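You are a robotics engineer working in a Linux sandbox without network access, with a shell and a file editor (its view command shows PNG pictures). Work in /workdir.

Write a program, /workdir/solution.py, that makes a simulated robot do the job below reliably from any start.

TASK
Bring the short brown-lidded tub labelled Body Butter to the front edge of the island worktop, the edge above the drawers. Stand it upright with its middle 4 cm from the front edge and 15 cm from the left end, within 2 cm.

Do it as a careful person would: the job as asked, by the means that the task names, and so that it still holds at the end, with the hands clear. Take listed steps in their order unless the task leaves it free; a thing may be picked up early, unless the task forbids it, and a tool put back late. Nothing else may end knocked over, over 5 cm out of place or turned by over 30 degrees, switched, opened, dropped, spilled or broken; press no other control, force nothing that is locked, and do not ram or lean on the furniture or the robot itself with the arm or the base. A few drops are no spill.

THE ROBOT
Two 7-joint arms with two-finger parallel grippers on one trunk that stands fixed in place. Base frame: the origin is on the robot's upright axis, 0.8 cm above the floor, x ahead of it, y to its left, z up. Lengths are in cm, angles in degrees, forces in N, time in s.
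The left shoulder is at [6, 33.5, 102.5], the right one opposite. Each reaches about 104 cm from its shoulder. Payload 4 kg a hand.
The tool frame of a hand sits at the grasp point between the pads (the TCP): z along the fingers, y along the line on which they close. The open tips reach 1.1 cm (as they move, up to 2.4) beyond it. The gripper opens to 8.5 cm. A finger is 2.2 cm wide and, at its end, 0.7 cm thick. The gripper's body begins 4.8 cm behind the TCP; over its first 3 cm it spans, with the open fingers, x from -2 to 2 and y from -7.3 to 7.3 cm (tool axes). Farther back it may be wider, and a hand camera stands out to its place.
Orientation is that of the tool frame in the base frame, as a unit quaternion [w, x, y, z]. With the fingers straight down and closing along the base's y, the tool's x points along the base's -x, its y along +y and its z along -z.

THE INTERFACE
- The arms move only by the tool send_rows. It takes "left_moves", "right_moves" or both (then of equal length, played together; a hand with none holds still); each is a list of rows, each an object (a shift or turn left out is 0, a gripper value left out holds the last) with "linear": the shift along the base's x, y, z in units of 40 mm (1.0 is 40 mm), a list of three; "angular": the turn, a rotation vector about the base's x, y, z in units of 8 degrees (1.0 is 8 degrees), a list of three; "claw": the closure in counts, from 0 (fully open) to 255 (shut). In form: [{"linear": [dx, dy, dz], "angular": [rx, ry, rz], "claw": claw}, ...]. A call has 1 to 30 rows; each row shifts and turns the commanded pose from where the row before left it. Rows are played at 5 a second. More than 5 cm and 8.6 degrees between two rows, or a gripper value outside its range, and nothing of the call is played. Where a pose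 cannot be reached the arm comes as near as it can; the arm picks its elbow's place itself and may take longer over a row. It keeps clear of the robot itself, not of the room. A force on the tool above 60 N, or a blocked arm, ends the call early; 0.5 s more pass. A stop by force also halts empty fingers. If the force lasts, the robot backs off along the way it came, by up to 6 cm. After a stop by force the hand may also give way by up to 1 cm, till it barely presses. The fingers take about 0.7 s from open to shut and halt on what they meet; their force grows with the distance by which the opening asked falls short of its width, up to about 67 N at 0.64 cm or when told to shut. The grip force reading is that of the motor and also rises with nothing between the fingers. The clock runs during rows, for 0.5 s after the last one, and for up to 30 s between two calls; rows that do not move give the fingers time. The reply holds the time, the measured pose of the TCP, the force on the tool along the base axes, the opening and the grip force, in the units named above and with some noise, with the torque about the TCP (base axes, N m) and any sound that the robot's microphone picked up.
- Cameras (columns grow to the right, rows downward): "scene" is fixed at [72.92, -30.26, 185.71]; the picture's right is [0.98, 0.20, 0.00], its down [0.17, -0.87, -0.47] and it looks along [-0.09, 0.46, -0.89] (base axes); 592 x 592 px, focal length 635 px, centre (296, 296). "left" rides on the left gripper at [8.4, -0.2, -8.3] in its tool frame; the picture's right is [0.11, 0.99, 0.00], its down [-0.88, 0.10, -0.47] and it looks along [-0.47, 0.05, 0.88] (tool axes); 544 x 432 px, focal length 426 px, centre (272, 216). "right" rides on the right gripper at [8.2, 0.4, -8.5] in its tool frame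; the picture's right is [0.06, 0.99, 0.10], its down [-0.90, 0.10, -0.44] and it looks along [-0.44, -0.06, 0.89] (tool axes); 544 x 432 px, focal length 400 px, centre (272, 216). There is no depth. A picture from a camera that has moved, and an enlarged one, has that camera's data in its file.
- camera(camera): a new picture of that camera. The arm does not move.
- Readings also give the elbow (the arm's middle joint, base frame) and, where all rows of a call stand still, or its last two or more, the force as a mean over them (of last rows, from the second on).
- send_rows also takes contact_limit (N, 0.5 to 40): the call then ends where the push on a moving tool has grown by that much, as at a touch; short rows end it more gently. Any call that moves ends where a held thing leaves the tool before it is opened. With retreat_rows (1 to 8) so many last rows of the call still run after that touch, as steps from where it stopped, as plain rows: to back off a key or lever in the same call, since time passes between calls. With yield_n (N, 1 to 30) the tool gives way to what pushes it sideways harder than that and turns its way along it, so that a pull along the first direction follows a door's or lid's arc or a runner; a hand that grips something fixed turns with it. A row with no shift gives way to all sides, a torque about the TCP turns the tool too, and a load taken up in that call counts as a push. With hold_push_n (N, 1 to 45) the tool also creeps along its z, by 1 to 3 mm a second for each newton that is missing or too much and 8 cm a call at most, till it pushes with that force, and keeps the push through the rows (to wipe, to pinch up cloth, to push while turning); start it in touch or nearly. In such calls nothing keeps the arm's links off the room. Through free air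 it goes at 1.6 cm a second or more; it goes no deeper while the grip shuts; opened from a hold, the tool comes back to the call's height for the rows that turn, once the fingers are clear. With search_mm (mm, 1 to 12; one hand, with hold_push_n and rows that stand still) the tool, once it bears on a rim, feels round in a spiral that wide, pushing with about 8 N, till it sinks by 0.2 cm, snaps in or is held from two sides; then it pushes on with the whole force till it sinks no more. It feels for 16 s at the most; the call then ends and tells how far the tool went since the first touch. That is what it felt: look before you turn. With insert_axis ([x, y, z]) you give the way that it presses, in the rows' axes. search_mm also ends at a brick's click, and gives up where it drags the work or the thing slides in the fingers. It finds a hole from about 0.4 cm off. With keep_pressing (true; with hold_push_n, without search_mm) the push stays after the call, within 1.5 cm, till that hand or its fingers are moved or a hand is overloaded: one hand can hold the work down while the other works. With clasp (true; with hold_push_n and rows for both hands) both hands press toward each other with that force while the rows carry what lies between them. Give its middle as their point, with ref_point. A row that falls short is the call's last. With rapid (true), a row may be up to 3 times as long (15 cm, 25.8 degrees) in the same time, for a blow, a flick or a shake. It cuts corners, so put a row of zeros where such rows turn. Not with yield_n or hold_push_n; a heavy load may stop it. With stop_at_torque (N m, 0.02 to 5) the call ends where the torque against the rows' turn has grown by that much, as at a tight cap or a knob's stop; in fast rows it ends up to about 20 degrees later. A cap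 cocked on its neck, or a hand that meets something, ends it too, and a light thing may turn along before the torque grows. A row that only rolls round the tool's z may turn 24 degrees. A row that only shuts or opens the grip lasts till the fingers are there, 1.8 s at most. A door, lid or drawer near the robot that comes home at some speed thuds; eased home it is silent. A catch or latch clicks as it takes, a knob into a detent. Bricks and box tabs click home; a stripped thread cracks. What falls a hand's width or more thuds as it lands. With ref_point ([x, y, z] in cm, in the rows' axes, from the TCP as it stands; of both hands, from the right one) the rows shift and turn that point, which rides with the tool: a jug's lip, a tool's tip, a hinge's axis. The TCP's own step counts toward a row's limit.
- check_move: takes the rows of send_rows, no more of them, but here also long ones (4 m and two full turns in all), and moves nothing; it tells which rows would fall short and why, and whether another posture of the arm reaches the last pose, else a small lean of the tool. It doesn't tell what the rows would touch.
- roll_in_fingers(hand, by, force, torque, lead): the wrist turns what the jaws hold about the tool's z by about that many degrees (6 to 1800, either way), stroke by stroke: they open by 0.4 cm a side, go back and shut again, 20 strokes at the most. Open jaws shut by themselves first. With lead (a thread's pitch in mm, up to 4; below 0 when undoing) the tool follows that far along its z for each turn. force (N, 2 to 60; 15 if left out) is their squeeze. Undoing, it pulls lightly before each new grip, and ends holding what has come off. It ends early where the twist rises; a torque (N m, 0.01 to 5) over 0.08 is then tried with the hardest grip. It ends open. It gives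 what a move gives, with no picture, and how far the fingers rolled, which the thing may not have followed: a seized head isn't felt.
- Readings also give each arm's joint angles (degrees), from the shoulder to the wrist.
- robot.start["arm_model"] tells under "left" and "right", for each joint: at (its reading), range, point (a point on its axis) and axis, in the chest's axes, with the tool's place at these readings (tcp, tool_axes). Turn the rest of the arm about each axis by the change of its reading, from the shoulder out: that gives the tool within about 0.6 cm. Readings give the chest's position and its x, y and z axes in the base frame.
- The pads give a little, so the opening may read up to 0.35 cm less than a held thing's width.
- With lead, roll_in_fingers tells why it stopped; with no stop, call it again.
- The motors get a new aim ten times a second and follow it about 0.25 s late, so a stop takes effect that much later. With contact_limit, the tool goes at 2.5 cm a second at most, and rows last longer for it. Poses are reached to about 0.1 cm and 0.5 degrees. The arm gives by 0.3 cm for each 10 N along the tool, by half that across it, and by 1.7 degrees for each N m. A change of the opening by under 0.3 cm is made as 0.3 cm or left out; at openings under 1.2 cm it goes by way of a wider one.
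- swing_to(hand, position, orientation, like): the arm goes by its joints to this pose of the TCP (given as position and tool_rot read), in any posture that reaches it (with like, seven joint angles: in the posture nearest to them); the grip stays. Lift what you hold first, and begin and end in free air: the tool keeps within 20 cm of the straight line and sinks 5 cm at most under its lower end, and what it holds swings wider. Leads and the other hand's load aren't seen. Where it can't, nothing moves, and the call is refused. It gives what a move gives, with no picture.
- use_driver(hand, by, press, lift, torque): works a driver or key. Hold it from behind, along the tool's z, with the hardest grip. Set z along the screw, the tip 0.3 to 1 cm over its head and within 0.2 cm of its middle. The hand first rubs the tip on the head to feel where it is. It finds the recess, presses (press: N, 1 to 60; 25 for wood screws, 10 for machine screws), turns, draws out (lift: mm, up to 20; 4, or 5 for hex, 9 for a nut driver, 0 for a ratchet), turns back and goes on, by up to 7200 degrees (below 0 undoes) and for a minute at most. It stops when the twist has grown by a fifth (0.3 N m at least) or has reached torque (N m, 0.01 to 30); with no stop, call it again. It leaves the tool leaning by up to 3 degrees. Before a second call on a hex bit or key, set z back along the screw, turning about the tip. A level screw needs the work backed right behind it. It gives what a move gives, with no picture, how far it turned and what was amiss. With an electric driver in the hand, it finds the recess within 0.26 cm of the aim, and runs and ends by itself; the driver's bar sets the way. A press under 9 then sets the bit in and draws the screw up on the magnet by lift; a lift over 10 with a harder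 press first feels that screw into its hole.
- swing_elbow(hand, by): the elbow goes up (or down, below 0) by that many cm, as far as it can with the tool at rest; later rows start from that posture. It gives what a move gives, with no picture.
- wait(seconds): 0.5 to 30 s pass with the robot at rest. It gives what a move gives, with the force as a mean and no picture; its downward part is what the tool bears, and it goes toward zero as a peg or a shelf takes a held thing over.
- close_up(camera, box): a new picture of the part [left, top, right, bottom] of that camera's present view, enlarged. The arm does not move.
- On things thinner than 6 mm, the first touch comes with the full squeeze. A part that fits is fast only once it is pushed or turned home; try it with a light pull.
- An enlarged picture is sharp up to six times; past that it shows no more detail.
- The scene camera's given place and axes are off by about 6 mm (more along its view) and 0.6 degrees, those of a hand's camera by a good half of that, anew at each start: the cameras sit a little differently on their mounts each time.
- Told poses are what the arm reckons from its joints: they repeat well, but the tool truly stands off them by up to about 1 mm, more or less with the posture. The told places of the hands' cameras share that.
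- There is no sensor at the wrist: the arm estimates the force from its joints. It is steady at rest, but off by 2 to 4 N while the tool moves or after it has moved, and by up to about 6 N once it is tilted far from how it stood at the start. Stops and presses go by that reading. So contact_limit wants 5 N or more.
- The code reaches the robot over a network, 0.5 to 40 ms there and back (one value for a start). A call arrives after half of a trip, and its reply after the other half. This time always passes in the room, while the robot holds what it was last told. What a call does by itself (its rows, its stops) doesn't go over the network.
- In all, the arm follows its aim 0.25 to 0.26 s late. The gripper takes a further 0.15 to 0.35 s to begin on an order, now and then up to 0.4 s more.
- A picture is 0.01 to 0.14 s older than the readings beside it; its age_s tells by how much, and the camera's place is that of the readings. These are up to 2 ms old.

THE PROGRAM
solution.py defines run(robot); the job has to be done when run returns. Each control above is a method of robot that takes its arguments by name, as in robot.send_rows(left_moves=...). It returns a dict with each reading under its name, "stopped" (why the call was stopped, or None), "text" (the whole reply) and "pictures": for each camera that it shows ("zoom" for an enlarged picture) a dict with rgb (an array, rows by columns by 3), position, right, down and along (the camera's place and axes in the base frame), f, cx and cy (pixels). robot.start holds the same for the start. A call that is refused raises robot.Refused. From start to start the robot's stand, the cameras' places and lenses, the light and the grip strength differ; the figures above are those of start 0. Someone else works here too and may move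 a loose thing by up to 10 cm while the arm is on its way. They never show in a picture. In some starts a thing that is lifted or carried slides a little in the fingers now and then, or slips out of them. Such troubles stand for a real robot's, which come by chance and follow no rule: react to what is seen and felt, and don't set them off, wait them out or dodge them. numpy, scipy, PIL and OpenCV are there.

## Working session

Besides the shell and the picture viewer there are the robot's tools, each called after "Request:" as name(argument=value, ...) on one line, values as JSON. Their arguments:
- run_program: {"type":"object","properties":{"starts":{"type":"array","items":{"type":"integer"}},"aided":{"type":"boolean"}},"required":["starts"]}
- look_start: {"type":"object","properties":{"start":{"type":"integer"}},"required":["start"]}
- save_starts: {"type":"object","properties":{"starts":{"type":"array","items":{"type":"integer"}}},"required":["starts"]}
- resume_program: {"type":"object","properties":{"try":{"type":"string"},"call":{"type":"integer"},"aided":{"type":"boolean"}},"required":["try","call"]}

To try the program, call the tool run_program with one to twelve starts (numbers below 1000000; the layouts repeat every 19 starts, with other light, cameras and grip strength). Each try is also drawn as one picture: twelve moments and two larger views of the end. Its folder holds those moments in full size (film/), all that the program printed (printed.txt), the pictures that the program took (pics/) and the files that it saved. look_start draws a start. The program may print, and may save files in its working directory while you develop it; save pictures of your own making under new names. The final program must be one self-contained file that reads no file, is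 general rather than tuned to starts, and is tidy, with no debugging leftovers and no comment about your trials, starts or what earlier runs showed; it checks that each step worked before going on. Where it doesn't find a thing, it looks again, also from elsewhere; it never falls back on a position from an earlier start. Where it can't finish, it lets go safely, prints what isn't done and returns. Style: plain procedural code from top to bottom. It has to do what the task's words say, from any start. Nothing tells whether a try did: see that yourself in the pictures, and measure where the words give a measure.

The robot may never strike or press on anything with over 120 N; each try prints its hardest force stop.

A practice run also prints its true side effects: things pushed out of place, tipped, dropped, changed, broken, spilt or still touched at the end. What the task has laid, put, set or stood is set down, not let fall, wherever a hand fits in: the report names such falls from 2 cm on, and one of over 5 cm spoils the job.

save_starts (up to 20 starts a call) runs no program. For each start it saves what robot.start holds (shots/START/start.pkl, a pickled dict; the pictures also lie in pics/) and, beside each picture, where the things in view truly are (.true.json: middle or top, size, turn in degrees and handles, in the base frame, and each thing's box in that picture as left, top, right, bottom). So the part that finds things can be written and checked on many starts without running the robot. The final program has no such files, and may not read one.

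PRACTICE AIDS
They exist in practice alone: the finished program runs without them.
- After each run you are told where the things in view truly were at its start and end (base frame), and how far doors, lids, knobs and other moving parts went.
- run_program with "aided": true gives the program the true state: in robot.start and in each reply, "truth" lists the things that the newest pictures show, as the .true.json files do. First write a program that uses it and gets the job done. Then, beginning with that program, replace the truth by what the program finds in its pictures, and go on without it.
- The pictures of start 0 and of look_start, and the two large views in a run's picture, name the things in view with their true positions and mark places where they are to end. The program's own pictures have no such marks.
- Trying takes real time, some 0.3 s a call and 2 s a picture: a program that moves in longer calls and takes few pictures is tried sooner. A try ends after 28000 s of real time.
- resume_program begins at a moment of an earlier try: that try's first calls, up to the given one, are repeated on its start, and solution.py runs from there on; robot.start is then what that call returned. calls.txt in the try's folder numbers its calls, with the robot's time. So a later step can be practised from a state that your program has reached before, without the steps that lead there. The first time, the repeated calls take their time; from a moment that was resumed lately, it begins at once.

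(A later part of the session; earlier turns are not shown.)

```bash
cd /workdir; python3 -c "
import pickle,json
for i in range(20):
    d=pickle.load(open(f'shots/{i}/start.pkl','rb'))
    t=json.load(open(f'shots/{i}/pics/000_scene.true.json'))['things']
    s=d['pictures']['scene']
    print(i,[list(x.values()) for x in t],s['position'],s['f'])
"

```

```text
0 [['body butter jar', [92.2, 0.9, 92.6], [6.4, 6.4, 4.9], -50.0, 0, [90.1, 95.1], [450, 424, 485, 456]]] [ 72.92 -30.26 185.71] 635.2
1 [] [ 81.79   4.16 190.88] 514.4
2 [['body butter jar', [88.2, 3.4, 93.3], [6.4, 6.4, 4.9], -40.0, 0, [90.8, 95.7], [150, 415, 167, 448]]] [ 67.08  19.05 190.8 ] 616.9
3 [['body butter jar', [86.2, -9.4, 94.1], [6.4, 6.4, 4.9], -40.0, 0, [91.6, 96.5], [433, 431, 444, 469]]] [ 64.66 -15.85 192.07] 683.5
4 [['body butter jar', [90.9, 1.6, 92.6], [6.4, 6.4, 4.9], -50.0, 0, [90.2, 95.1], [385, 175, 409, 196]]] [ 67.18  -1.42 191.71] 596.4
5 [['body butter jar', [87.3, -0.6, 92.7], [6.4, 6.4, 4.9], -44.0, 0, [90.3, 95.2], [430, 436, 456, 472]], ['hot plate dial', [84.6, 14.8, 97.0], [[84.6, 14.8, 97.7]], 'turns', [0.0, 0.0, -1.0], [84.6, 14.8, 96.1], 0.0, [0.0, 165.0], [473, 320, 504, 348]]] [ 74.55 -22.18 183.47] 666.6
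6 [] [ 84.59   2.02 189.94] 576.3
7 [] [ 73.31  -4.9  190.53] 588.7
8 [['body butter jar', [86.9, 3.1, 92.7], [6.4, 6.4, 4.9], -46.0, 0, [90.3, 95.2], [144, 420, 164, 457]]] [ 74.88  21.67 185.28] 687.8
9 [['body butter jar', [86.6, 3.3, 92.6], [6.4, 6.4, 4.9], -53.0, 0, [90.1, 95.0], [448, 333, 477, 364]]] [ 57.09 -18.65 188.85] 594.8
10 [['body butter jar', [87.7, -1.1, 93.1], [6.4, 6.4, 4.9], -53.0, 0, [90.7, 95.6], [433, 365, 464, 397]]] [ 66.86 -25.98 183.58] 612.8
11 [['body butter jar', [90.9, -6.2, 92.8], [6.4, 6.4, 4.9], -50.0, 0, [90.3, 95.2], [152, 456, 164, 494]]] [ 73.84   6.8  190.74] 714.8
12 [['body butter jar', [90.8, 2.0, 93.9], [6.4, 6.4, 4.9], -33.0, 0, [91.5, 96.4], [418, 488, 439, 526]]] [ 82.71 -15.14 187.  ] 802.1
13 [['body butter jar', [94.7, -4.4, 94.4], [6.4, 6.4, 4.9], -29.0, 0, [92.0, 96.9], [145, 231, 172, 256]]] [ 59.11   8.1  196.61] 595.7
14 [['body butter jar', [90.5, 7.7, 93.1], [6.4, 6.4, 4.9], -22.0, 0, [90.7, 95.6], [439, 377, 471, 408]]] [ 69.89 -20.83 185.27] 616.3
15 [] [ 73.22   4.35 193.17] 484.1
16 [] [ 90.57  -0.23 189.9 ] 590.6
17 [['body butter jar', [90.6, 8.2, 93.9], [6.4, 6.4, 4.9], -34.0, 0, [91.5, 96.4], [409, 485, 427, 521]]] [ 83.44  -8.55 188.93] 739.6
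18 [['body butter jar', [88.6, 7.7, 93.5], [6.4, 6.4, 4.9], -34.0, 0, [91.0, 96.0], [306, 453, 333, 464]]] [ 67.32   4.39 190.65] 542.6
19 [] [ 86.42 -11.46 186.65] 647.4
```

View /workdir/runs/002_start1/pics/000_scene.png

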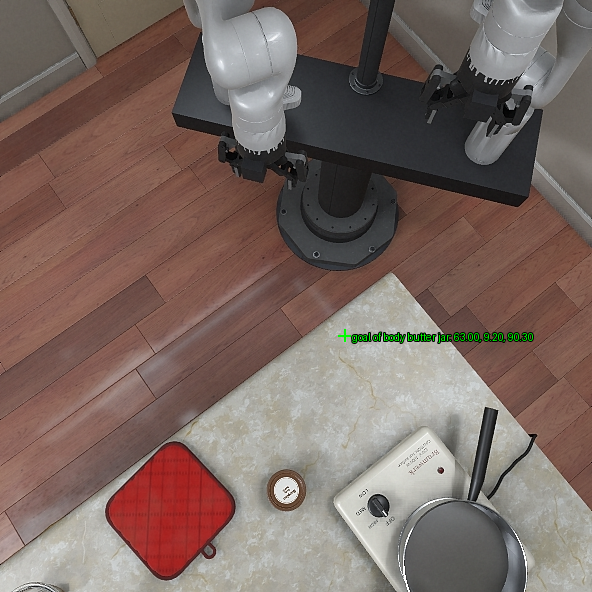

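```bash
mkdir -p /workdir/dev; cd /workdir; cat > dev/top.py <<'E'
import pickle,numpy as np,cv2
def project(p,P):
    d=P-p['position']; z=d@p['along']
    return np.stack([p['cx']+p['f']*(d@p['right'])/z,p['cy']+p['f']*(d@p['down'])/z],-1)
ims=[]
for i,h in [(0,90.1),(3,91.6),(9,90.1),(13,92),(14,90.7),(18,91)]:
    p=pickle.load(open(f'shots/{i}/start.pkl','rb'))['pictures']['scene']
    xs=np.arange(130,30,-1/6); ys=np.arange(50,-50,-1/6)
    X,Y=np.meshgrid(xs,ys,indexing='ij')
    uv=project(p,np.stack([X,Y,X*0+h],-1)).astype('f')
    im=cv2.remap(p['rgb'],uv[...,0]-.5,uv[...,1]-.5,cv2.INTER_LINEAR)
    for k in range(0,600,60):
        cv2.putText(im,str(130-k//6),(0,k),0,.4,(255,255,0)); cv2.putText(im,str(50-k//6),(k,595),0,.4,(255,255,0))
        for l in range(0,600,60): cv2.circle(im,(k,l),1,(255,255,0))
    ims.append(im)
cv2.imwrite('/tmp/t.png',np.vstack([np.hstack(ims[:3]),np.hstack(ims[3:])])[...,::-1])
E
python3 dev/top.py
```

```text
(no output)
```

View /tmp/t.png

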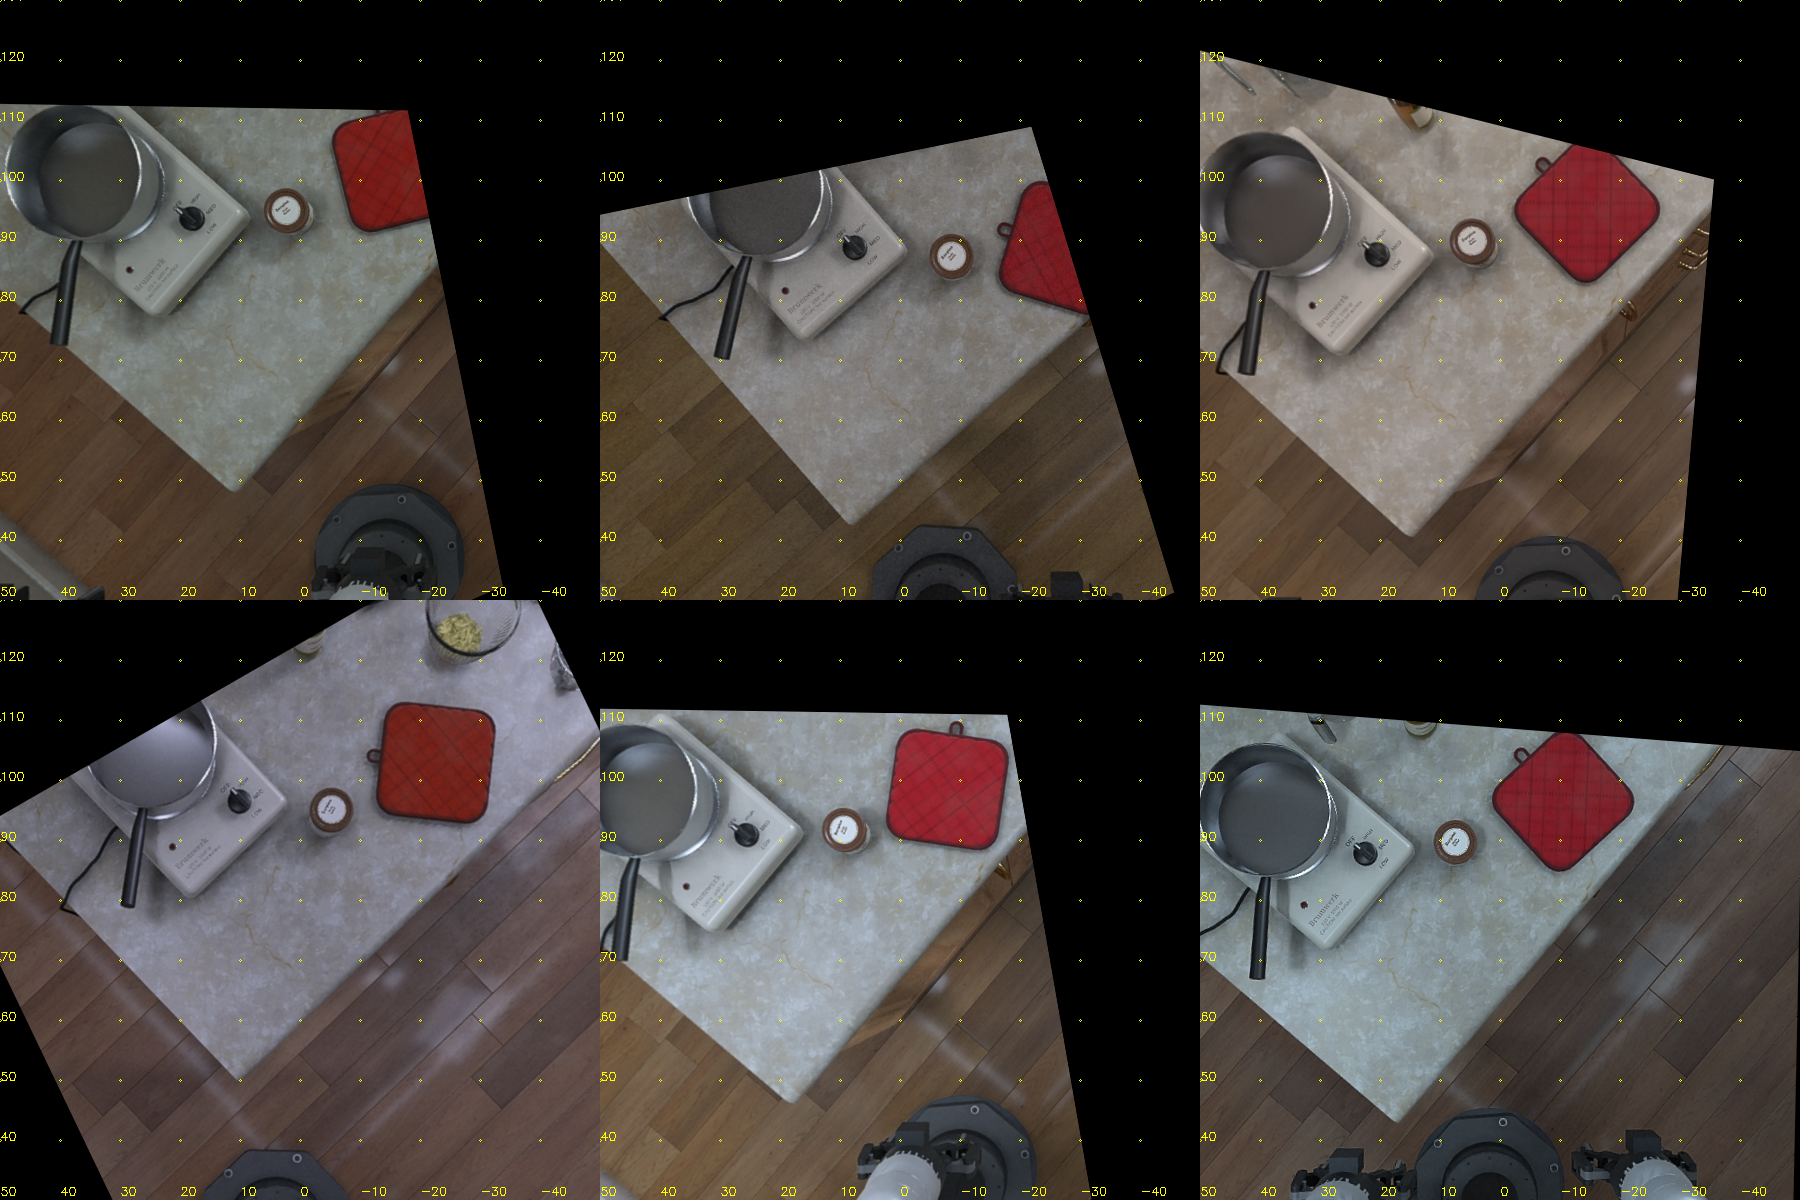

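```bash
cd /workdir; cat > solution.py <<'E'
import numpy as np, pickle
from scipy.spatial.transform import Rotation as Rot
def pose(r,h):
    q=r[h+'_tool_rot']; return np.array(r[h+'_position']),Rot.from_quat([*q[1:],q[0]])
def orient(head,tilt):
    a,t=np.radians([head,tilt])
    z=np.array([np.cos(a)*np.sin(t),np.sin(a)*np.sin(t),-np.cos(t)]); y=np.array([np.sin(a),-np.cos(a),0])
    return Rot.from_matrix(np.column_stack([np.cross(y,z),y,z]))
def rows(r,h,p,R,step=3.5):
    p0,R0=pose(r,h); d=np.array(p)-p0; w=(R*R0.inv()).as_rotvec(degrees=True)
    n=int(max(1,np.ceil(np.linalg.norm(d)/step),np.ceil(np.linalg.norm(w)/8)))
    return [{'linear':(d/n/4).tolist(),'angular':(w/n/8).tolist()}]*n
def run(robot):
    r=robot.start
    log=[r]
    log.append(robot.close_up(camera='scene',box=[428,378,528,478])); print(log[-1]['text'],list(log[-1]))
    log.append(robot.close_up(camera='scene',box=[30,40,200,210]))
    T=np.array([92.2,0.9,93.0]); R=orient(22,55)
    r=robot.send_rows(right_moves=rows(r,'right',[50,-16,112],orient(22,0)));print(r['text'],list(r['pictures']));log.append(r)
    r=robot.send_rows(right_moves=rows(r,'right',[55,-12,110],orient(22,55)));print(r['text']);log.append(r)
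    for t in (40,45,50,55,60):
        c=robot.check_move(right_moves=rows(r,'right',T,orient(22,t))); print(t,{k:v for k,v in c.items() if k!='pictures'})
    z=R.as_matrix()[:,2]
    r=robot.send_rows(right_moves=rows(r,'right',T-z*20,R));print(r['text']);log.append(r)
    r=robot.send_rows(right_moves=rows(r,'right',T-z*9,R));print(r['text']);log.append(r)
    r=robot.send_rows(left_moves=rows(r,'left',[45,21,112],orient(-22,0)));print(r['text']);log.append(r)
    r=robot.send_rows(left_moves=rows(r,'left',[60,14,100],orient(-32,85)));print(r['text']);log.append(r)
    r=robot.send_rows(right_moves=rows(r,'right',T,R,1.5),contact_limit=8);print(r['text']);log.append(r)
    log.append(robot.camera(camera='left'))
    r=robot.send_rows(right_moves=[{'claw':90}]);print(r['text']);log.append(r)
    log.append(robot.close_up(camera='left',box=[150,200,400,400]))
    r=robot.send_rows(right_moves=rows(r,'right',T+[-1,0,2],R,1));print(r['text']);log.append(r)
    log.append(robot.close_up(camera='left',box=[150,200,400,400]))
    r=robot.send_rows(right_moves=rows(r,'right',T+[-1,0,-1],R,.3),contact_limit=6);print(r['text']);log.append(r)
    r=robot.send_rows(right_moves=[{'claw':0}]);print(r['text']);log.append(r)
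    r=robot.send_rows(right_moves=rows(r,'right',T-z*12,R));print(r['text']);log.append(r)
    pickle.dump(log,open('log.pkl','wb'))
E
```

```text
(no output)
```

Request:
run_program(starts=[0], aided=true)

```text
start 0: the program ran to its end; ended at 32 s after 22 calls; force stops 0; side effects: cream jar/cap came off; picture: runs/003_start0/film.png
truly, at the start (base frame, cm): body butter jar middle [92.2, 0.9, 92.6], turned -50.0 degrees
truly, at the end (base frame, cm): body butter jar middle [91.6, 0.9, 92.6], turned -48.0 degrees; island worktop top [133.4, -19.4, 90.2], turned -41.0 degrees; lid middle [92.4, 2.3, 95.3], turned -38.0 degrees; hot plate dial middle [90.6, 15.1, 96.9], turned to 0.0 degrees (shut 0.0, open 165.0); pot holder middle [101.4, -15.6, 90.7], turned -76.0 degrees; electric hot plate middle [93.1, 25.5, 93.7], turned -41.0 degrees; shallow saucepan middle [88.3, 28.9, 101.9], turned 179.0 degrees; almond oil bottle middle [117.3, 13.4, 96.4], turned 29.0 degrees; ribbed glass bowl middle [120.7, -24.6, 94.6], turned -41.0 degrees
truly, parts that move: hot plate dial turns from 0 (shut) to 165 (open) degrees: 0 at the start, 0 to 0 on the way, 0 at the end; scale power button slides from 0 (shut) to 2 (open) mm: -0 at the start, -0 to -0 on the way, -0 at the end
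ft_wrist_force: [-1.4, -0.6, 4.4]
left_wrist_torque: [0.6, 0.37, -0.05]
left_grip_width: 8.52
left_grasp_force: 0.0
left_joint angles: [-33.5, 60.7, -57.5, 137.1, 15.8, -67.3, 45.5]
left_elbow: [35.9, 53.8, 123.51]
right_position: [91.19, 0.85, 92.72]
right_tool_rot: [-0.088, 0.869, 0.172, 0.456]
right_wrist_force: [1.8, 0.9, 1.4]
right_wrist_torque: [0.01, 0.6, -0.1]
right_grip_width: 6.0
right_grasp_force: 24.7
right_joint angles: [15.8, 63.1, -15.7, 49.8, 36.8, 14.5, -24.6]
right_elbow: [42.2, -23.33, 121.6]
right joints allow a turn about the tool's z of: [220.0, -220.0]
chest position: [0.01, 0.0, 102.48]
chest axes: [[1.0, 0.0, 0.0], [0.0, 1.0, 0.0], [0.0, 0.0, 1.0]]
heard: pop
stopped in row 11 (right hand): the force on the tool changed by as much as was asked; the commanded pose now lies on the row's line, as far along as the tool got
clock: 30.9
left_position: [59.95, 14.06, 100.06]
left_tool_rot: [0.185, 0.709, -0.203, 0.65]
left_wrist_force: [-1.5, -0.7, 4.4]
left_mean force: [-1.46, -0.58, 4.49]
left_wrist_torque: [0.59, 0.36, -0.03]
left_grip_width: 8.52
left_grasp_force: 0.1
left_joint angles: [-33.5, 60.7, -57.5, 137.1, 15.8, -67.3, 45.5]
left_elbow: [35.9, 53.8, 123.51]
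right_position: [91.23, 0.79, 92.83]
right_tool_rot: [-0.092, 0.869, 0.169, 0.455]
right_wrist_force: [0.0, 0.1, 0.3]
right_mean force: [0.63, 0.38, 0.28]
right_wrist_torque: [0.11, 0.31, -0.08]
right_grip_width: 8.48
right_grasp_force: 0.1
right_joint angles: [15.5, 63.1, -16.3, 49.8, 36.6, 14.7, -24.4]
right_elbow: [42.18, -23.61, 121.69]
right joints allow a turn about the tool's z of: [220.0, -220.0]
chest position: [0.01, 0.0, 102.48]
chest axes: [[1.0, 0.0, 0.0], [0.0, 1.0, 0.0], [0.0, 0.0, 1.0]]
clock: 32.4
left_position: [59.94, 14.06, 100.05]
left_tool_rot: [0.185, 0.709, -0.202, 0.65]
left_wrist_force: [-1.1, -1.1, 4.9]
left_wrist_torque: [0.65, 0.39, 0.0]
left_grip_width: 8.52
left_grasp_force: 0.0
left_joint angles: [-33.5, 60.7, -57.5, 137.1, 15.9, -67.3, 45.5]
left_elbow: [35.9, 53.8, 123.51]
right_position: [83.09, -2.76, 99.88]
right_tool_rot: [-0.087, 0.87, 0.168, 0.454]
right_wrist_force: [-1.3, 0.9, -0.2]
right_wrist_torque: [0.05, 0.04, -0.19]
right_grip_width: 8.48
right_grasp_force: 0.1
right_joint angles: [16.1, 45.4, -9.6, 72.8, 35.5, 8.3, -30.1]
right_elbow: [34.9, -25.21, 132.1]
right joints allow a turn about the tool's z of: [230.0, -230.0]
chest position: [0.01, 0.0, 102.48]
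chest axes: [[1.0, -0.0001, 0.0], [0.0001, 1.0, 0.0], [0.0, 0.0, 1.0]]
```

```bash
cd /workdir/runs/003_start0; ls . pics film; cat calls.txt | cut -c1-200; grep -v -E "^left_|chest|elbow|joints allow" printed.txt | cut -c1-900
```

```text
.:
calls.txt
film
film.png
log.pkl
pics
printed.txt
solution.py

film:
00_0s.png
01_0s.png
02_8s.png
03_8s.png
04_15s.png
05_15s.png
06_24s.png
07_24s.png
08_30s.png
09_30s.png
10_32s.png
11_32s.png

pics:
000_left.json
000_left.png
000_right.json
000_right.png
000_scene.json
000_scene.png
001_zoom.json
001_zoom.png
002_zoom.json
002_zoom.png
018_left.json
018_left.png
020_zoom.json
020_zoom.png
022_zoom.json
022_zoom.png
1 0.0 s close_up
2 0.0 s close_up
3 4.5 s send_rows
4 7.5 s send_rows
5 7.5 s check_move
6 7.5 s check_move
7 7.5 s check_move
8 7.5 s check_move
9 7.5 s check_move
10 9.6 s send_rows
11 10.9 s send_rows
12 15.4 s send_rows
13 20.3 s send_rows
14 24.4 s send_rows
15 24.4 s camera
16 25.9 s send_rows
17 25.9 s close_up
18 27.0 s send_rows
19 27.0 s close_up
20 29.8 s send_rows
21 30.9 s send_rows
22 32.4 s send_rows
5.92 times; it has an f, cx and cy of its own ['stopped', 'text', '5.92 times; it has an f, cx and cy of its own', 'truth', 'pictures']
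clock: 4.5
right_position: [49.87, -15.94, 112.09]
right_tool_rot: [-0.001, 0.982, 0.191, 0.0]
right_wrist_force: [-0.9, 0.3, 0.5]
right_wrist_torque: [0.12, -0.05, 0.04]
right_grip_width: 8.52
right_grasp_force: 0.0
right_joint angles: [9.9, 23.1, -18.7, 64.9, 7.2, 93.1, -4.9]
clock: 7.5
right_position: [55.02, -12.04, 109.98]
right_tool_rot: [-0.088, 0.871, 0.17, 0.452]
right_wrist_force: [-0.7, 0.4, -0.1]
right_wrist_torque: [0.21, -0.08, -0.17]
right_grip_width: 8.52
right_grasp_force: 0.0
right_joint angles: [14.4, 2.2, -9.7, 120.0, 30.1, 3.5, -30.9]
40 {'stopped': None, 'text': 'right hand would fall short: row 13 (row 13: joint 4 at its end (1 is at the shoulder); short by 0.4 cm and 0.0 degrees; no clear posture reaches the last pose from here; it does with the tool turned by [6.0, -14.0, 0.0] degrees about the base axes)', 'right hand would fall short': 'row 13 (row 13: joint 4 at its end (1 is at the shoulder); short by 0.4 cm and 0.0 degrees; no clear posture reaches the last pose from here; it does with the tool turned by [6.0, -14.0, 0.0] degrees about the base axes)', 'truth': [{'name': 'body butter jar', 'centre': [92.2, 0.9, 92.6], 'size': [6.4, 6.4, 4.9], 'yaw': -50.0, 'tilt': 0, 'foot_top_z': [90.1, 95.1]}, {'name': 'lid', 'centre': [92.2, 0.9, 95.0], 'size': [7.2, 7.2, 1.0], 'yaw': -50.0, 'tilt': 0, 'foot_top_z': [94.5, 95.4]}]}
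45 {'stopped': None, 'text': 'every row is in reach', 'every row is in reach': '', 'truth': [{'name': 'body butter jar', 'centre': [92.2, 0.9, 92.6], 'size': [6.4, 6.4, 4.9], 'yaw': -50.0, 'tilt': 0, 'foot_top_z': [90.1, 95.1]}, {'name': 'lid', 'centre': [92.2, 0.9, 95.0], 'size': [7.2, 7.2, 1.0], 'yaw': -50.0, 'tilt': 0, 'foot_top_z': [94.5, 95.4]}]}
50 {'stopped': None, 'text': 'every row is in reach', 'every row is in reach': '', 'truth': [{'name': 'body butter jar', 'centre': [92.2, 0.9, 92.6], 'size': [6.4, 6.4, 4.9], 'yaw': -50.0, 'tilt': 0, 'foot_top_z': [90.1, 95.1]}, {'name': 'lid', 'centre': [92.2, 0.9, 95.0], 'size': [7.2, 7.2, 1.0], 'yaw': -50.0, 'tilt': 0, 'foot_top_z': [94.5, 95.4]}]}
55 {'stopped': None, 'text': 'every row is in reach', 'every row is in reach': '', 'truth': [{'name': 'body butter jar', 'centre': [92.2, 0.9, 92.6], 'size': [6.4, 6.4, 4.9], 'yaw': -50.0, 'tilt': 0, 'foot_top_z': [90.1, 95.1]}, {'name': 'lid', 'centre': [92.2, 0.9, 95.0], 'size': [7.2, 7.2, 1.0], 'yaw': -50.0, 'tilt': 0, 'foot_top_z': [94.5, 95.4]}]}
60 {'stopped': None, 'text': 'every row is in reach', 'every row is in reach': '', 'truth': [{'name': 'body butter jar', 'centre': [92.2, 0.9, 92.6], 'size': [6.4, 6.4, 4.9], 'yaw': -50.0, 'tilt': 0, 'foot_top_z': [90.1, 95.1]}, {'name': 'lid', 'centre': [92.2, 0.9, 95.0], 'size': [7.2, 7.2, 1.0], 'yaw': -50.0, 'tilt': 0, 'foot_top_z': [94.5, 95.4]}]}
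clock: 9.6
right_position: [77.0, -5.25, 104.39]
right_tool_rot: [-0.086, 0.871, 0.168, 0.454]
right_wrist_force: [1.5, -0.1, -1.8]
right_wrist_torque: [0.07, 0.11, 0.03]
right_grip_width: 8.52
right_grasp_force: 0.0
right_joint angles: [16.1, 34.3, -8.2, 85.1, 32.8, 6.8, -29.5]
clock: 10.9
right_position: [85.38, -1.88, 98.27]
right_tool_rot: [-0.091, 0.87, 0.169, 0.453]
right_wrist_force: [0.4, 0.4, 0.0]
right_wrist_torque: [0.07, 0.16, -0.03]
right_grip_width: 8.52
right_grasp_force: 0.1
right_joint angles: [14.8, 49.9, -12.7, 67.2, 37.5, 10.1, -29.9]
clock: 15.4
right_position: [85.38, -1.87, 98.22]
right_tool_rot: [-0.091, 0.87, 0.169, 0.453]
right_wrist_force: [1.1, -0.3, -0.3]
right_wrist_torque: [0.18, 0.2, 0.12]
right_grip_width: 8.52
right_grasp_force: 0.1
right_joint angles: [14.9, 49.9, -12.5, 67.3, 37.5, 10.0, -30.0]
clock: 20.3
right_position: [85.37, -1.88, 98.22]
right_tool_rot: [-0.091, 0.87, 0.169, 0.453]
right_wrist_force: [0.9, -1.2, 0.4]
right_wrist_torque: [0.11, 0.36, 0.17]
right_grip_width: 8.52
right_grasp_force: 0.1
right_joint angles: [14.9, 49.9, -12.5, 67.3, 37.5, 9.9, -30.0]
clock: 24.4
right_position: [92.2, 0.9, 93.03]
right_tool_rot: [-0.088, 0.87, 0.171, 0.454]
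right_wrist_force: [0.9, 1.3, 0.0]
right_wrist_torque: [-0.01, 0.29, -0.04]
right_grip_width: 8.52
right_grasp_force: 0.0
right_joint angles: [15.1, 64.9, -18.6, 45.5, 37.0, 17.7, -22.2]
clock: 25.9
right_position: [92.2, 0.9, 92.96]
right_tool_rot: [-0.087, 0.87, 0.17, 0.453]
right_wrist_force: [0.9, -0.3, 0.5]
right_mean force: [1.08, 0.15, 0.54]
right_wrist_torque: [0.18, 0.33, 0.15]
right_grip_width: 6.68
right_grasp_force: 61.3
right_joint angles: [15.1, 65.0, -18.6, 45.5, 37.0, 17.7, -22.2]
clock: 27.0
right_position: [91.2, 0.96, 95.02]
right_tool_rot: [-0.087, 0.871, 0.17, 0.453]
right_wrist_force: [0.1, 0.7, -2.1]
right_wrist_torque: [0.09, 0.07, -0.06]
right_grip_width: 6.68
right_grasp_force: 61.0
right_joint angles: [15.3, 62.1, -18.3, 47.8, 36.6, 18.4, -22.8]
clock: 29.8
right_position: [91.19, 0.85, 92.72]
right_tool_rot: [-0.088, 0.869, 0.172, 0.456]
right_wrist_force: [1.8, 0.9, 1.4]
right_wrist_torque: [0.01, 0.6, -0.1]
right_grip_width: 6.0
right_grasp_force: 24.7
right_joint angles: [15.8, 63.1, -15.7, 49.8, 36.8, 14.5, -24.6]
heard: pop
stopped in row 11 (right hand): the force on the tool changed by as much as was asked; the commanded pose now lies on the row's line, as far along as the tool got
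clock: 30.9
right_position: [91.23, 0.79, 92.83]
right_tool_rot: [-0.092, 0.869, 0.169, 0.455]
right_wrist_force: [0.0, 0.1, 0.3]
right_mean force: [0.63, 0.38, 0.28]
right_wrist_torque: [0.11, 0.31, -0.08]
right_grip_width: 8.48
right_grasp_force: 0.1
right_joint angles: [15.5, 63.1, -16.3, 49.8, 36.6, 14.7, -24.4]
clock: 32.4
right_position: [83.09, -2.76, 99.88]
right_tool_rot: [-0.087, 0.87, 0.168, 0.454]
right_wrist_force: [-1.3, 0.9, -0.2]
right_wrist_torque: [0.05, 0.04, -0.19]
right_grip_width: 8.48
right_grasp_force: 0.1
right_joint angles: [16.1, 45.4, -9.6, 72.8, 35.5, 8.3, -30.1]
```

View /workdir/runs/003_start0/film.png

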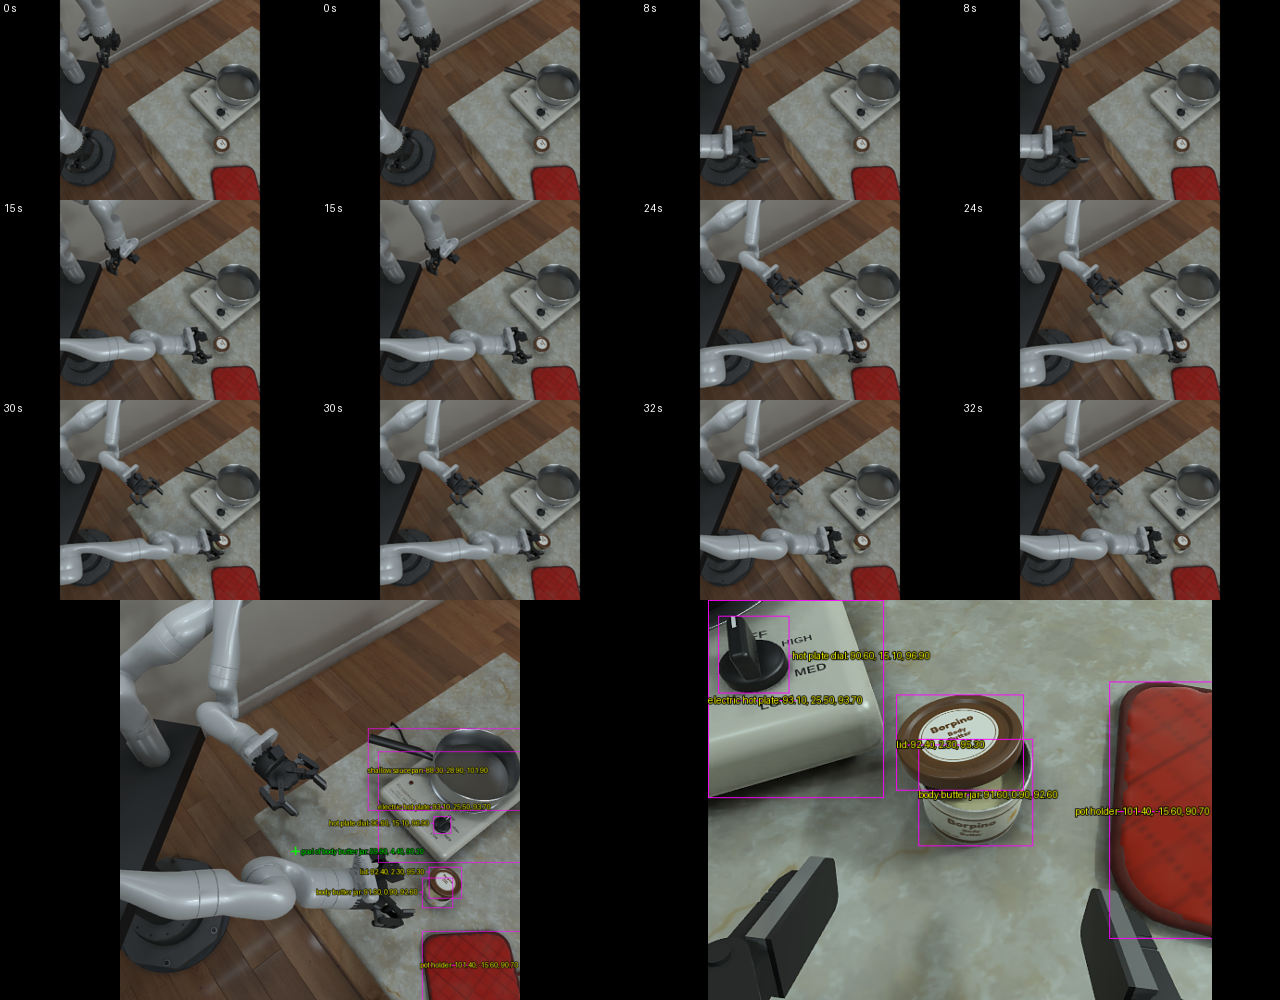

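```bash
cd /workdir/runs/003_start0/pics; python3 -c "
from PIL import Image
M=Image.new('RGB',(592*3,592*2))
for j,n in enumerate(['001_zoom','002_zoom','018_left','020_zoom','022_zoom']):
    im=Image.open(n+'.png'); print(im.size); M.paste(im,(592*(j%3),592*(j//3)))
M.save('/tmp/a.png')"; cat 001_zoom.json 020_zoom.json; python3 -c "
import pickle
L=pickle.load(open('../log.pkl','rb'))
seen={}
for r in L:
    for t in r.get('truth',[]):
        if seen.get(t['name'])!=t: print(r.get('clock'),t)
        seen[t['name']]=t
print({k:v for k,v in L[-3].items() if k not in('pictures','text','truth')})
"
```

```text
(592, 592)
(592, 592)
(544, 432)
(544, 432)
(544, 432)
{"position": [72.92, -30.26, 185.71], "right": [0.9806, 0.196, 0.0], "down": [0.1735, -0.8681, -0.465], "along": [-0.0911, 0.456, -0.8853], "f": 3760.4, "cx": -781.4, "cy": -485.4, "age_s": 0.028}{"position": [53.78, 18.18, 109.07], "right": [-0.5151, -0.8503, 0.1087], "down": [-0.5133, 0.2043, -0.8335], "along": [0.6865, -0.4851, -0.5417], "f": 919.0, "cx": 265.5, "cy": 34.6, "age_s": 0.047}0.0 {'name': 'body butter jar', 'centre': [92.2, 0.9, 92.6], 'size': [6.4, 6.4, 4.9], 'yaw': -50.0, 'tilt': 0, 'foot_top_z': [90.1, 95.1]}
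7.5 {'name': 'lid', 'centre': [92.2, 0.9, 95.0], 'size': [7.2, 7.2, 1.0], 'yaw': -50.0, 'tilt': 0, 'foot_top_z': [94.5, 95.4]}
9.6 {'name': 'hot plate dial', 'centre': [90.6, 15.1, 96.9], 'handles': [[90.6, 15.1, 97.6]], 'moves': 'turns', 'axis': [0.0, 0.0, -1.0], 'pivot': [90.6, 15.1, 96.0], 'now': 0.0, 'shut_open': [0.0, 165.0]}
9.6 {'name': 'pot holder', 'centre': [101.4, -15.6, 90.7], 'size': [18.2, 20.1, 1.2], 'yaw': -76.0, 'tilt': 0, 'foot_top_z': [90.1, 91.3]}
9.6 {'name': 'electric hot plate', 'centre': [93.1, 25.5, 93.7], 'size': [22.4, 29.5, 7.2], 'yaw': -41.0, 'tilt': 0, 'foot_top_z': [90.1, 97.3]}
9.6 {'name': 'shallow saucepan', 'centre': [88.3, 28.9, 101.9], 'size': [34.8, 19.6, 9.0], 'yaw': 179.0, 'tilt': 0, 'foot_top_z': [97.3, 106.4], 'handles': [[76.8, 29.1, 104.5]]}
None {'name': 'island worktop', 'top': [133.4, -19.4, 90.2], 'size': [166.0, 64.0], 'yaw': -41.0}
None {'name': 'almond oil bottle', 'centre': [117.3, 13.4, 96.4], 'size': [5.4, 5.4, 12.5], 'yaw': 29.0, 'tilt': 0, 'foot_top_z': [90.1, 102.6]}
None {'name': 'ribbed glass bowl', 'centre': [120.7, -24.6, 94.6], 'size': [14.4, 14.4, 9.0], 'yaw': -41.0, 'tilt': 0, 'foot_top_z': [90.1, 99.1]}
None {'name': 'measuring jug', 'centre': [125.9, 20.5, 97.4], 'size': [17.3, 12.0, 14.5], 'yaw': 139.0, 'tilt': 0, 'foot_top_z': [90.1, 104.6], 'handles': [[119.8, 25.7, 98.1]]}
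None {'name': 'scale power button', 'centre': [132.4, -7.7, 92.1], 'handles': [[132.4, -7.7, 92.3]], 'moves': 'slides', 'axis': [0.0, 0.0, -1.0], 'now': -0.0, 'shut_open': [0.0, 0.2]}
None {'name': 'kitchen scale', 'centre': [136.9, -2.3, 91.1], 'size': [18.0, 18.0, 2.0], 'yaw': 3.0, 'tilt': 0, 'foot_top_z': [90.1, 92.1]}
25.9 {'name': 'body butter jar', 'centre': [92.5, 0.9, 92.8], 'size': [6.4, 6.4, 4.9], 'yaw': -48.0, 'tilt': 3, 'foot_top_z': [90.1, 95.5]}
25.9 {'name': 'lid', 'centre': [92.6, 1.0, 95.1], 'size': [7.2, 7.2, 1.0], 'yaw': -48.0, 'tilt': 3, 'foot_top_z': [94.4, 95.9]}
27.0 {'name': 'body butter jar', 'centre': [91.5, 1.0, 94.8], 'size': [6.4, 6.4, 4.9], 'yaw': -48.0, 'tilt': 3, 'foot_top_z': [92.2, 97.5]}
27.0 {'name': 'lid', 'centre': [91.6, 1.1, 97.2], 'size': [7.2, 7.2, 1.0], 'yaw': -48.0, 'tilt': 3, 'foot_top_z': [96.5, 98.0]}
29.8 {'name': 'body butter jar', 'centre': [91.6, 1.0, 92.7], 'size': [6.4, 6.4, 4.9], 'yaw': -47.0, 'tilt': 1, 'foot_top_z': [90.1, 95.2]}
29.8 {'name': 'lid', 'centre': [92.5, 2.4, 95.3], 'size': [7.2, 7.2, 1.0], 'yaw': -38.0, 'tilt': 14, 'foot_top_z': [93.9, 96.7]}
30.9 {'name': 'body butter jar', 'centre': [91.6, 0.9, 92.6], 'size': [6.4, 6.4, 4.9], 'yaw': -48.0, 'tilt': 0, 'foot_top_z': [90.1, 95.1]}
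30.9 {'name': 'lid', 'centre': [92.4, 2.3, 95.3], 'size': [7.2, 7.2, 1.0], 'yaw': -38.0, 'tilt': 13, 'foot_top_z': [93.9, 96.7]}
{'stopped': "stopped in row 11 (right hand): the force on the tool changed by as much as was asked; the commanded pose now lies on the row's line, as far along as the tool got", 'clock': 29.8, 'left_position': [59.94, 14.06, 100.06], 'left_tool_rot': [0.185, 0.709, -0.203, 0.65], 'left_wrist_force': [-1.4, -0.6, 4.4], 'left_wrist_torque': [0.6, 0.37, -0.05], 'left_grip_width': 8.52, 'left_grasp_force': 0.0, 'left_joint angles': [-33.5, 60.7, -57.5, 137.1, 15.8, -67.3, 45.5], 'left_elbow': [35.9, 53.8, 123.51], 'right_position': [91.19, 0.85, 92.72], 'right_tool_rot': [-0.088, 0.869, 0.172, 0.456], 'right_wrist_force': [1.8, 0.9, 1.4], 'right_wrist_torque': [0.01, 0.6, -0.1], 'right_grip_width': 6.0, 'right_grasp_force': 24.7, 'right_joint angles': [15.8, 63.1, -15.7, 49.8, 36.8, 14.5, -24.6], 'right_elbow': [42.2, -23.33, 121.6], "right joints allow a turn about the tool's z of": [220.0, -220.0], 'chest position': [0.01, 0.0, 102.48], 'chest axes': [[1.0, 0.0, 0.0], [0.0, 1.0, 0.0], [0.0, 0.0, 1.0]], 'heard': 'pop', 'stopped in row 11 (right hand)': "the force on the tool changed by as much as was asked; the commanded pose now lies on the row's line, as far along as the tool got"}
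```

View /tmp/a.png

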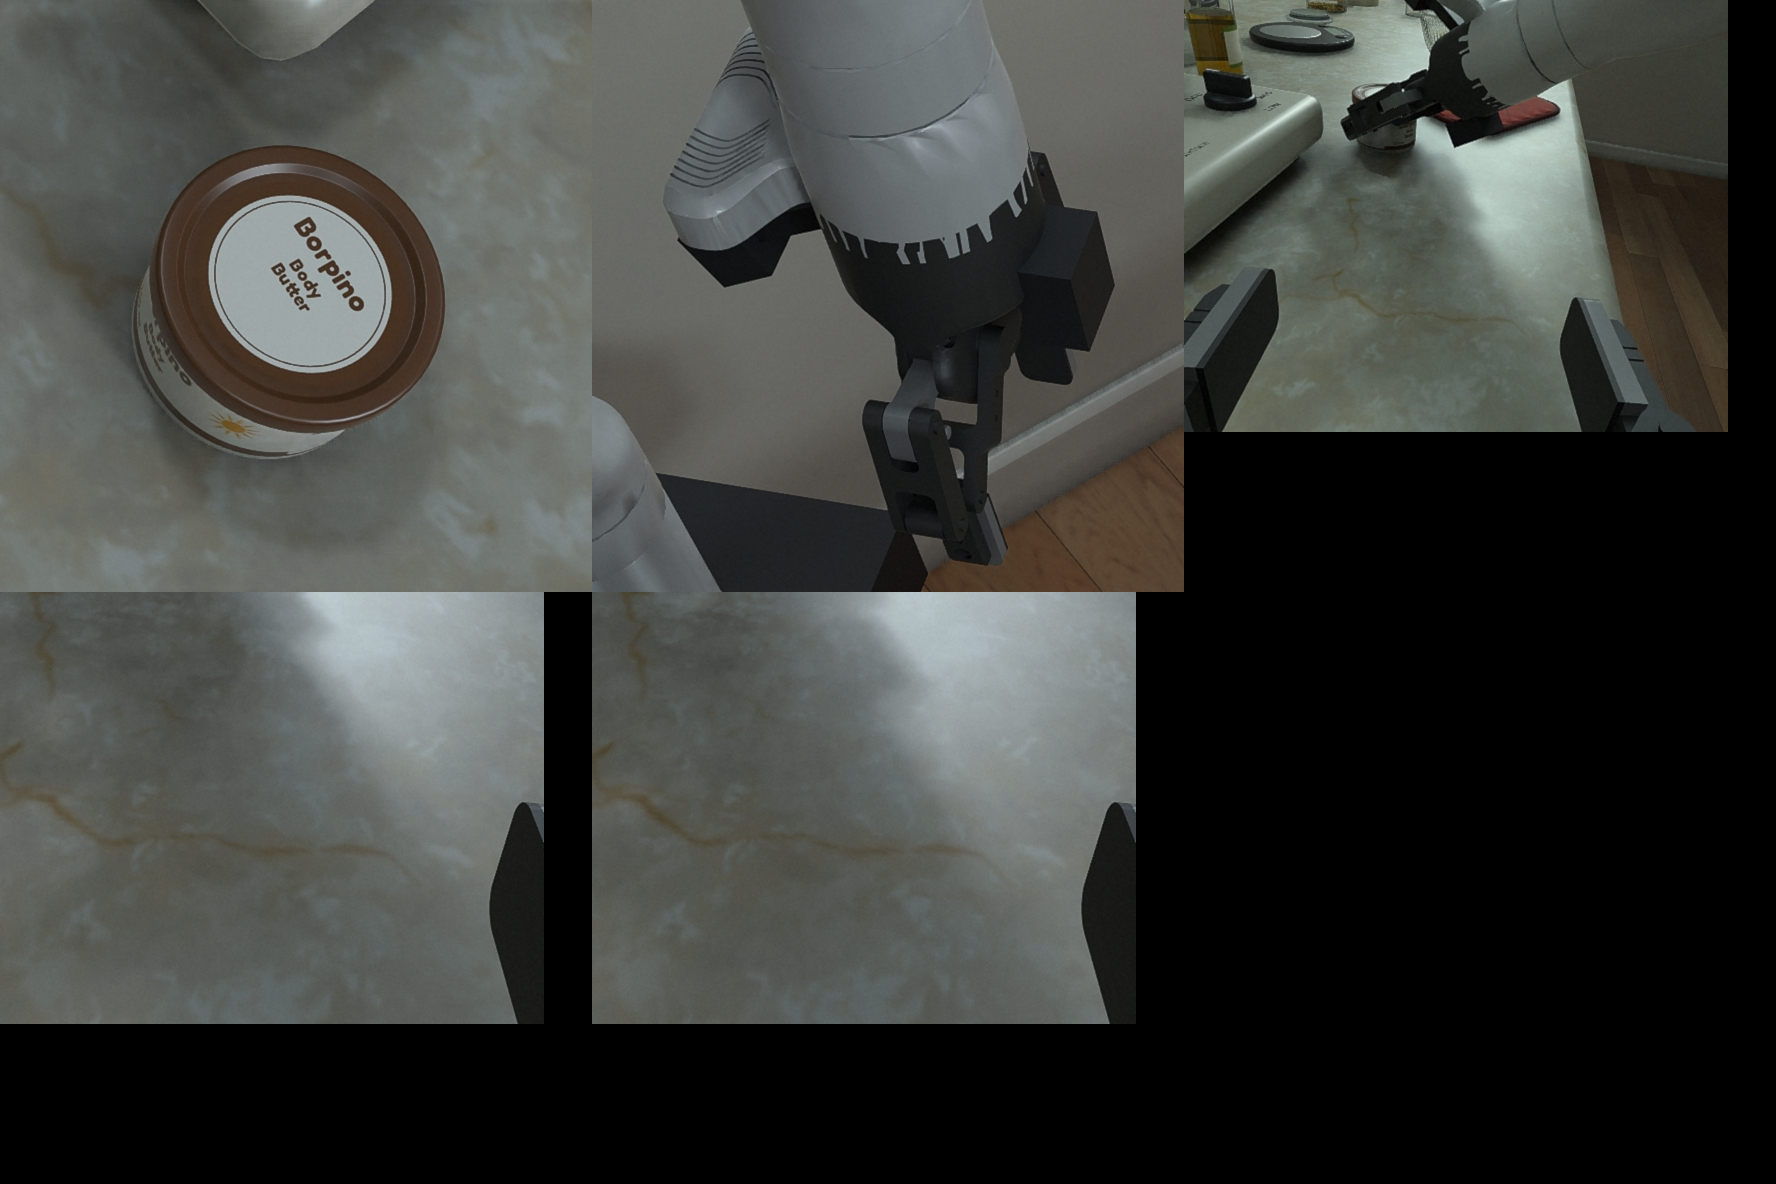

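```bash
cd /workdir; python3 - <<'E'
s=open('solution.py').read()
head=s[:s.index('def run')]
open('dev/head.py','w').write(head)
open('solution.py','w').write(head+'''
def run(robot):
    r=robot.start
    log=[r]
    def show(tag,r):
        t={x['name']:x for x in r.get('truth',[])}
        print(tag,r['clock'],r['right_position'],r['right_wrist_force'],r['right_grip_width'],r['right_grasp_force'],r.get('heard'),r['stopped'],[(t[n]['centre'],t[n]['tilt']) for n in('lid','body butter jar') if n in t])
    def go(tag,p,R,step=3.5,**k):
        nonlocal r
        r=robot.send_rows(right_moves=rows(r,'right',p,R,step),**k); show(tag,r)
    def claw(c):
        nonlocal r
        r=robot.send_rows(right_moves=[{'claw':c}]); show(f'claw{c}',r)
    def look(c='right'):
        p=robot.camera(camera=c); p['state']={k:v for k,v in r.items() if k!='pictures'}; log.append(p)
        return {x['name']:x for x in p['truth']}
    go('a',[50,-16,112],orient(22,0))
    go('b',[52,-8,110],orient(30,35)); look()
    R=orient(22,55); z=R.as_matrix()[:,2]
    go('c',[68,-8,108],R); t=look()
    for c in (20,40,60,80,100,0): claw(c)
    T=np.array(t['lid']['centre'])-[0,0,.4]
    go('d',T-z*9,R); t=look(); look('scene')
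    T=np.array(t['lid']['centre'])-[0,0,.4]
    go('e',T-z*5,R); t=look()
    T=np.array(t['lid']['centre'])-[0,0,.4]
    go('f',T,R,1.5,contact_limit=8); look()
    claw(45); claw(55); look()
    go('lift',T+[-1,0,2],R,1)
    go('down',T+[-1,0,-1],R,.3,contact_limit=6)
    go('lift',T+[-1,0,2],R,1)
    claw(65); claw(255)
    go('carry',T+[-15,0,2],R,2); look()
    r=robot.send_rows(right_moves=[{'linear':[0,0,2.5]},{'linear':[0,0,0]},{'linear':[0,0,-2.5]},{'linear':[0,0,0]}]*2,rapid=True); show('shake',r)
    go('down',T+[-15,0,-1],R,.3,contact_limit=15)
    claw(0); look()
    go('back',T+[-15,0,0]-z*12,R); look()
    pickle.dump(log,open('log.pkl','wb'))
''')
E
```

```text
(no output)
```

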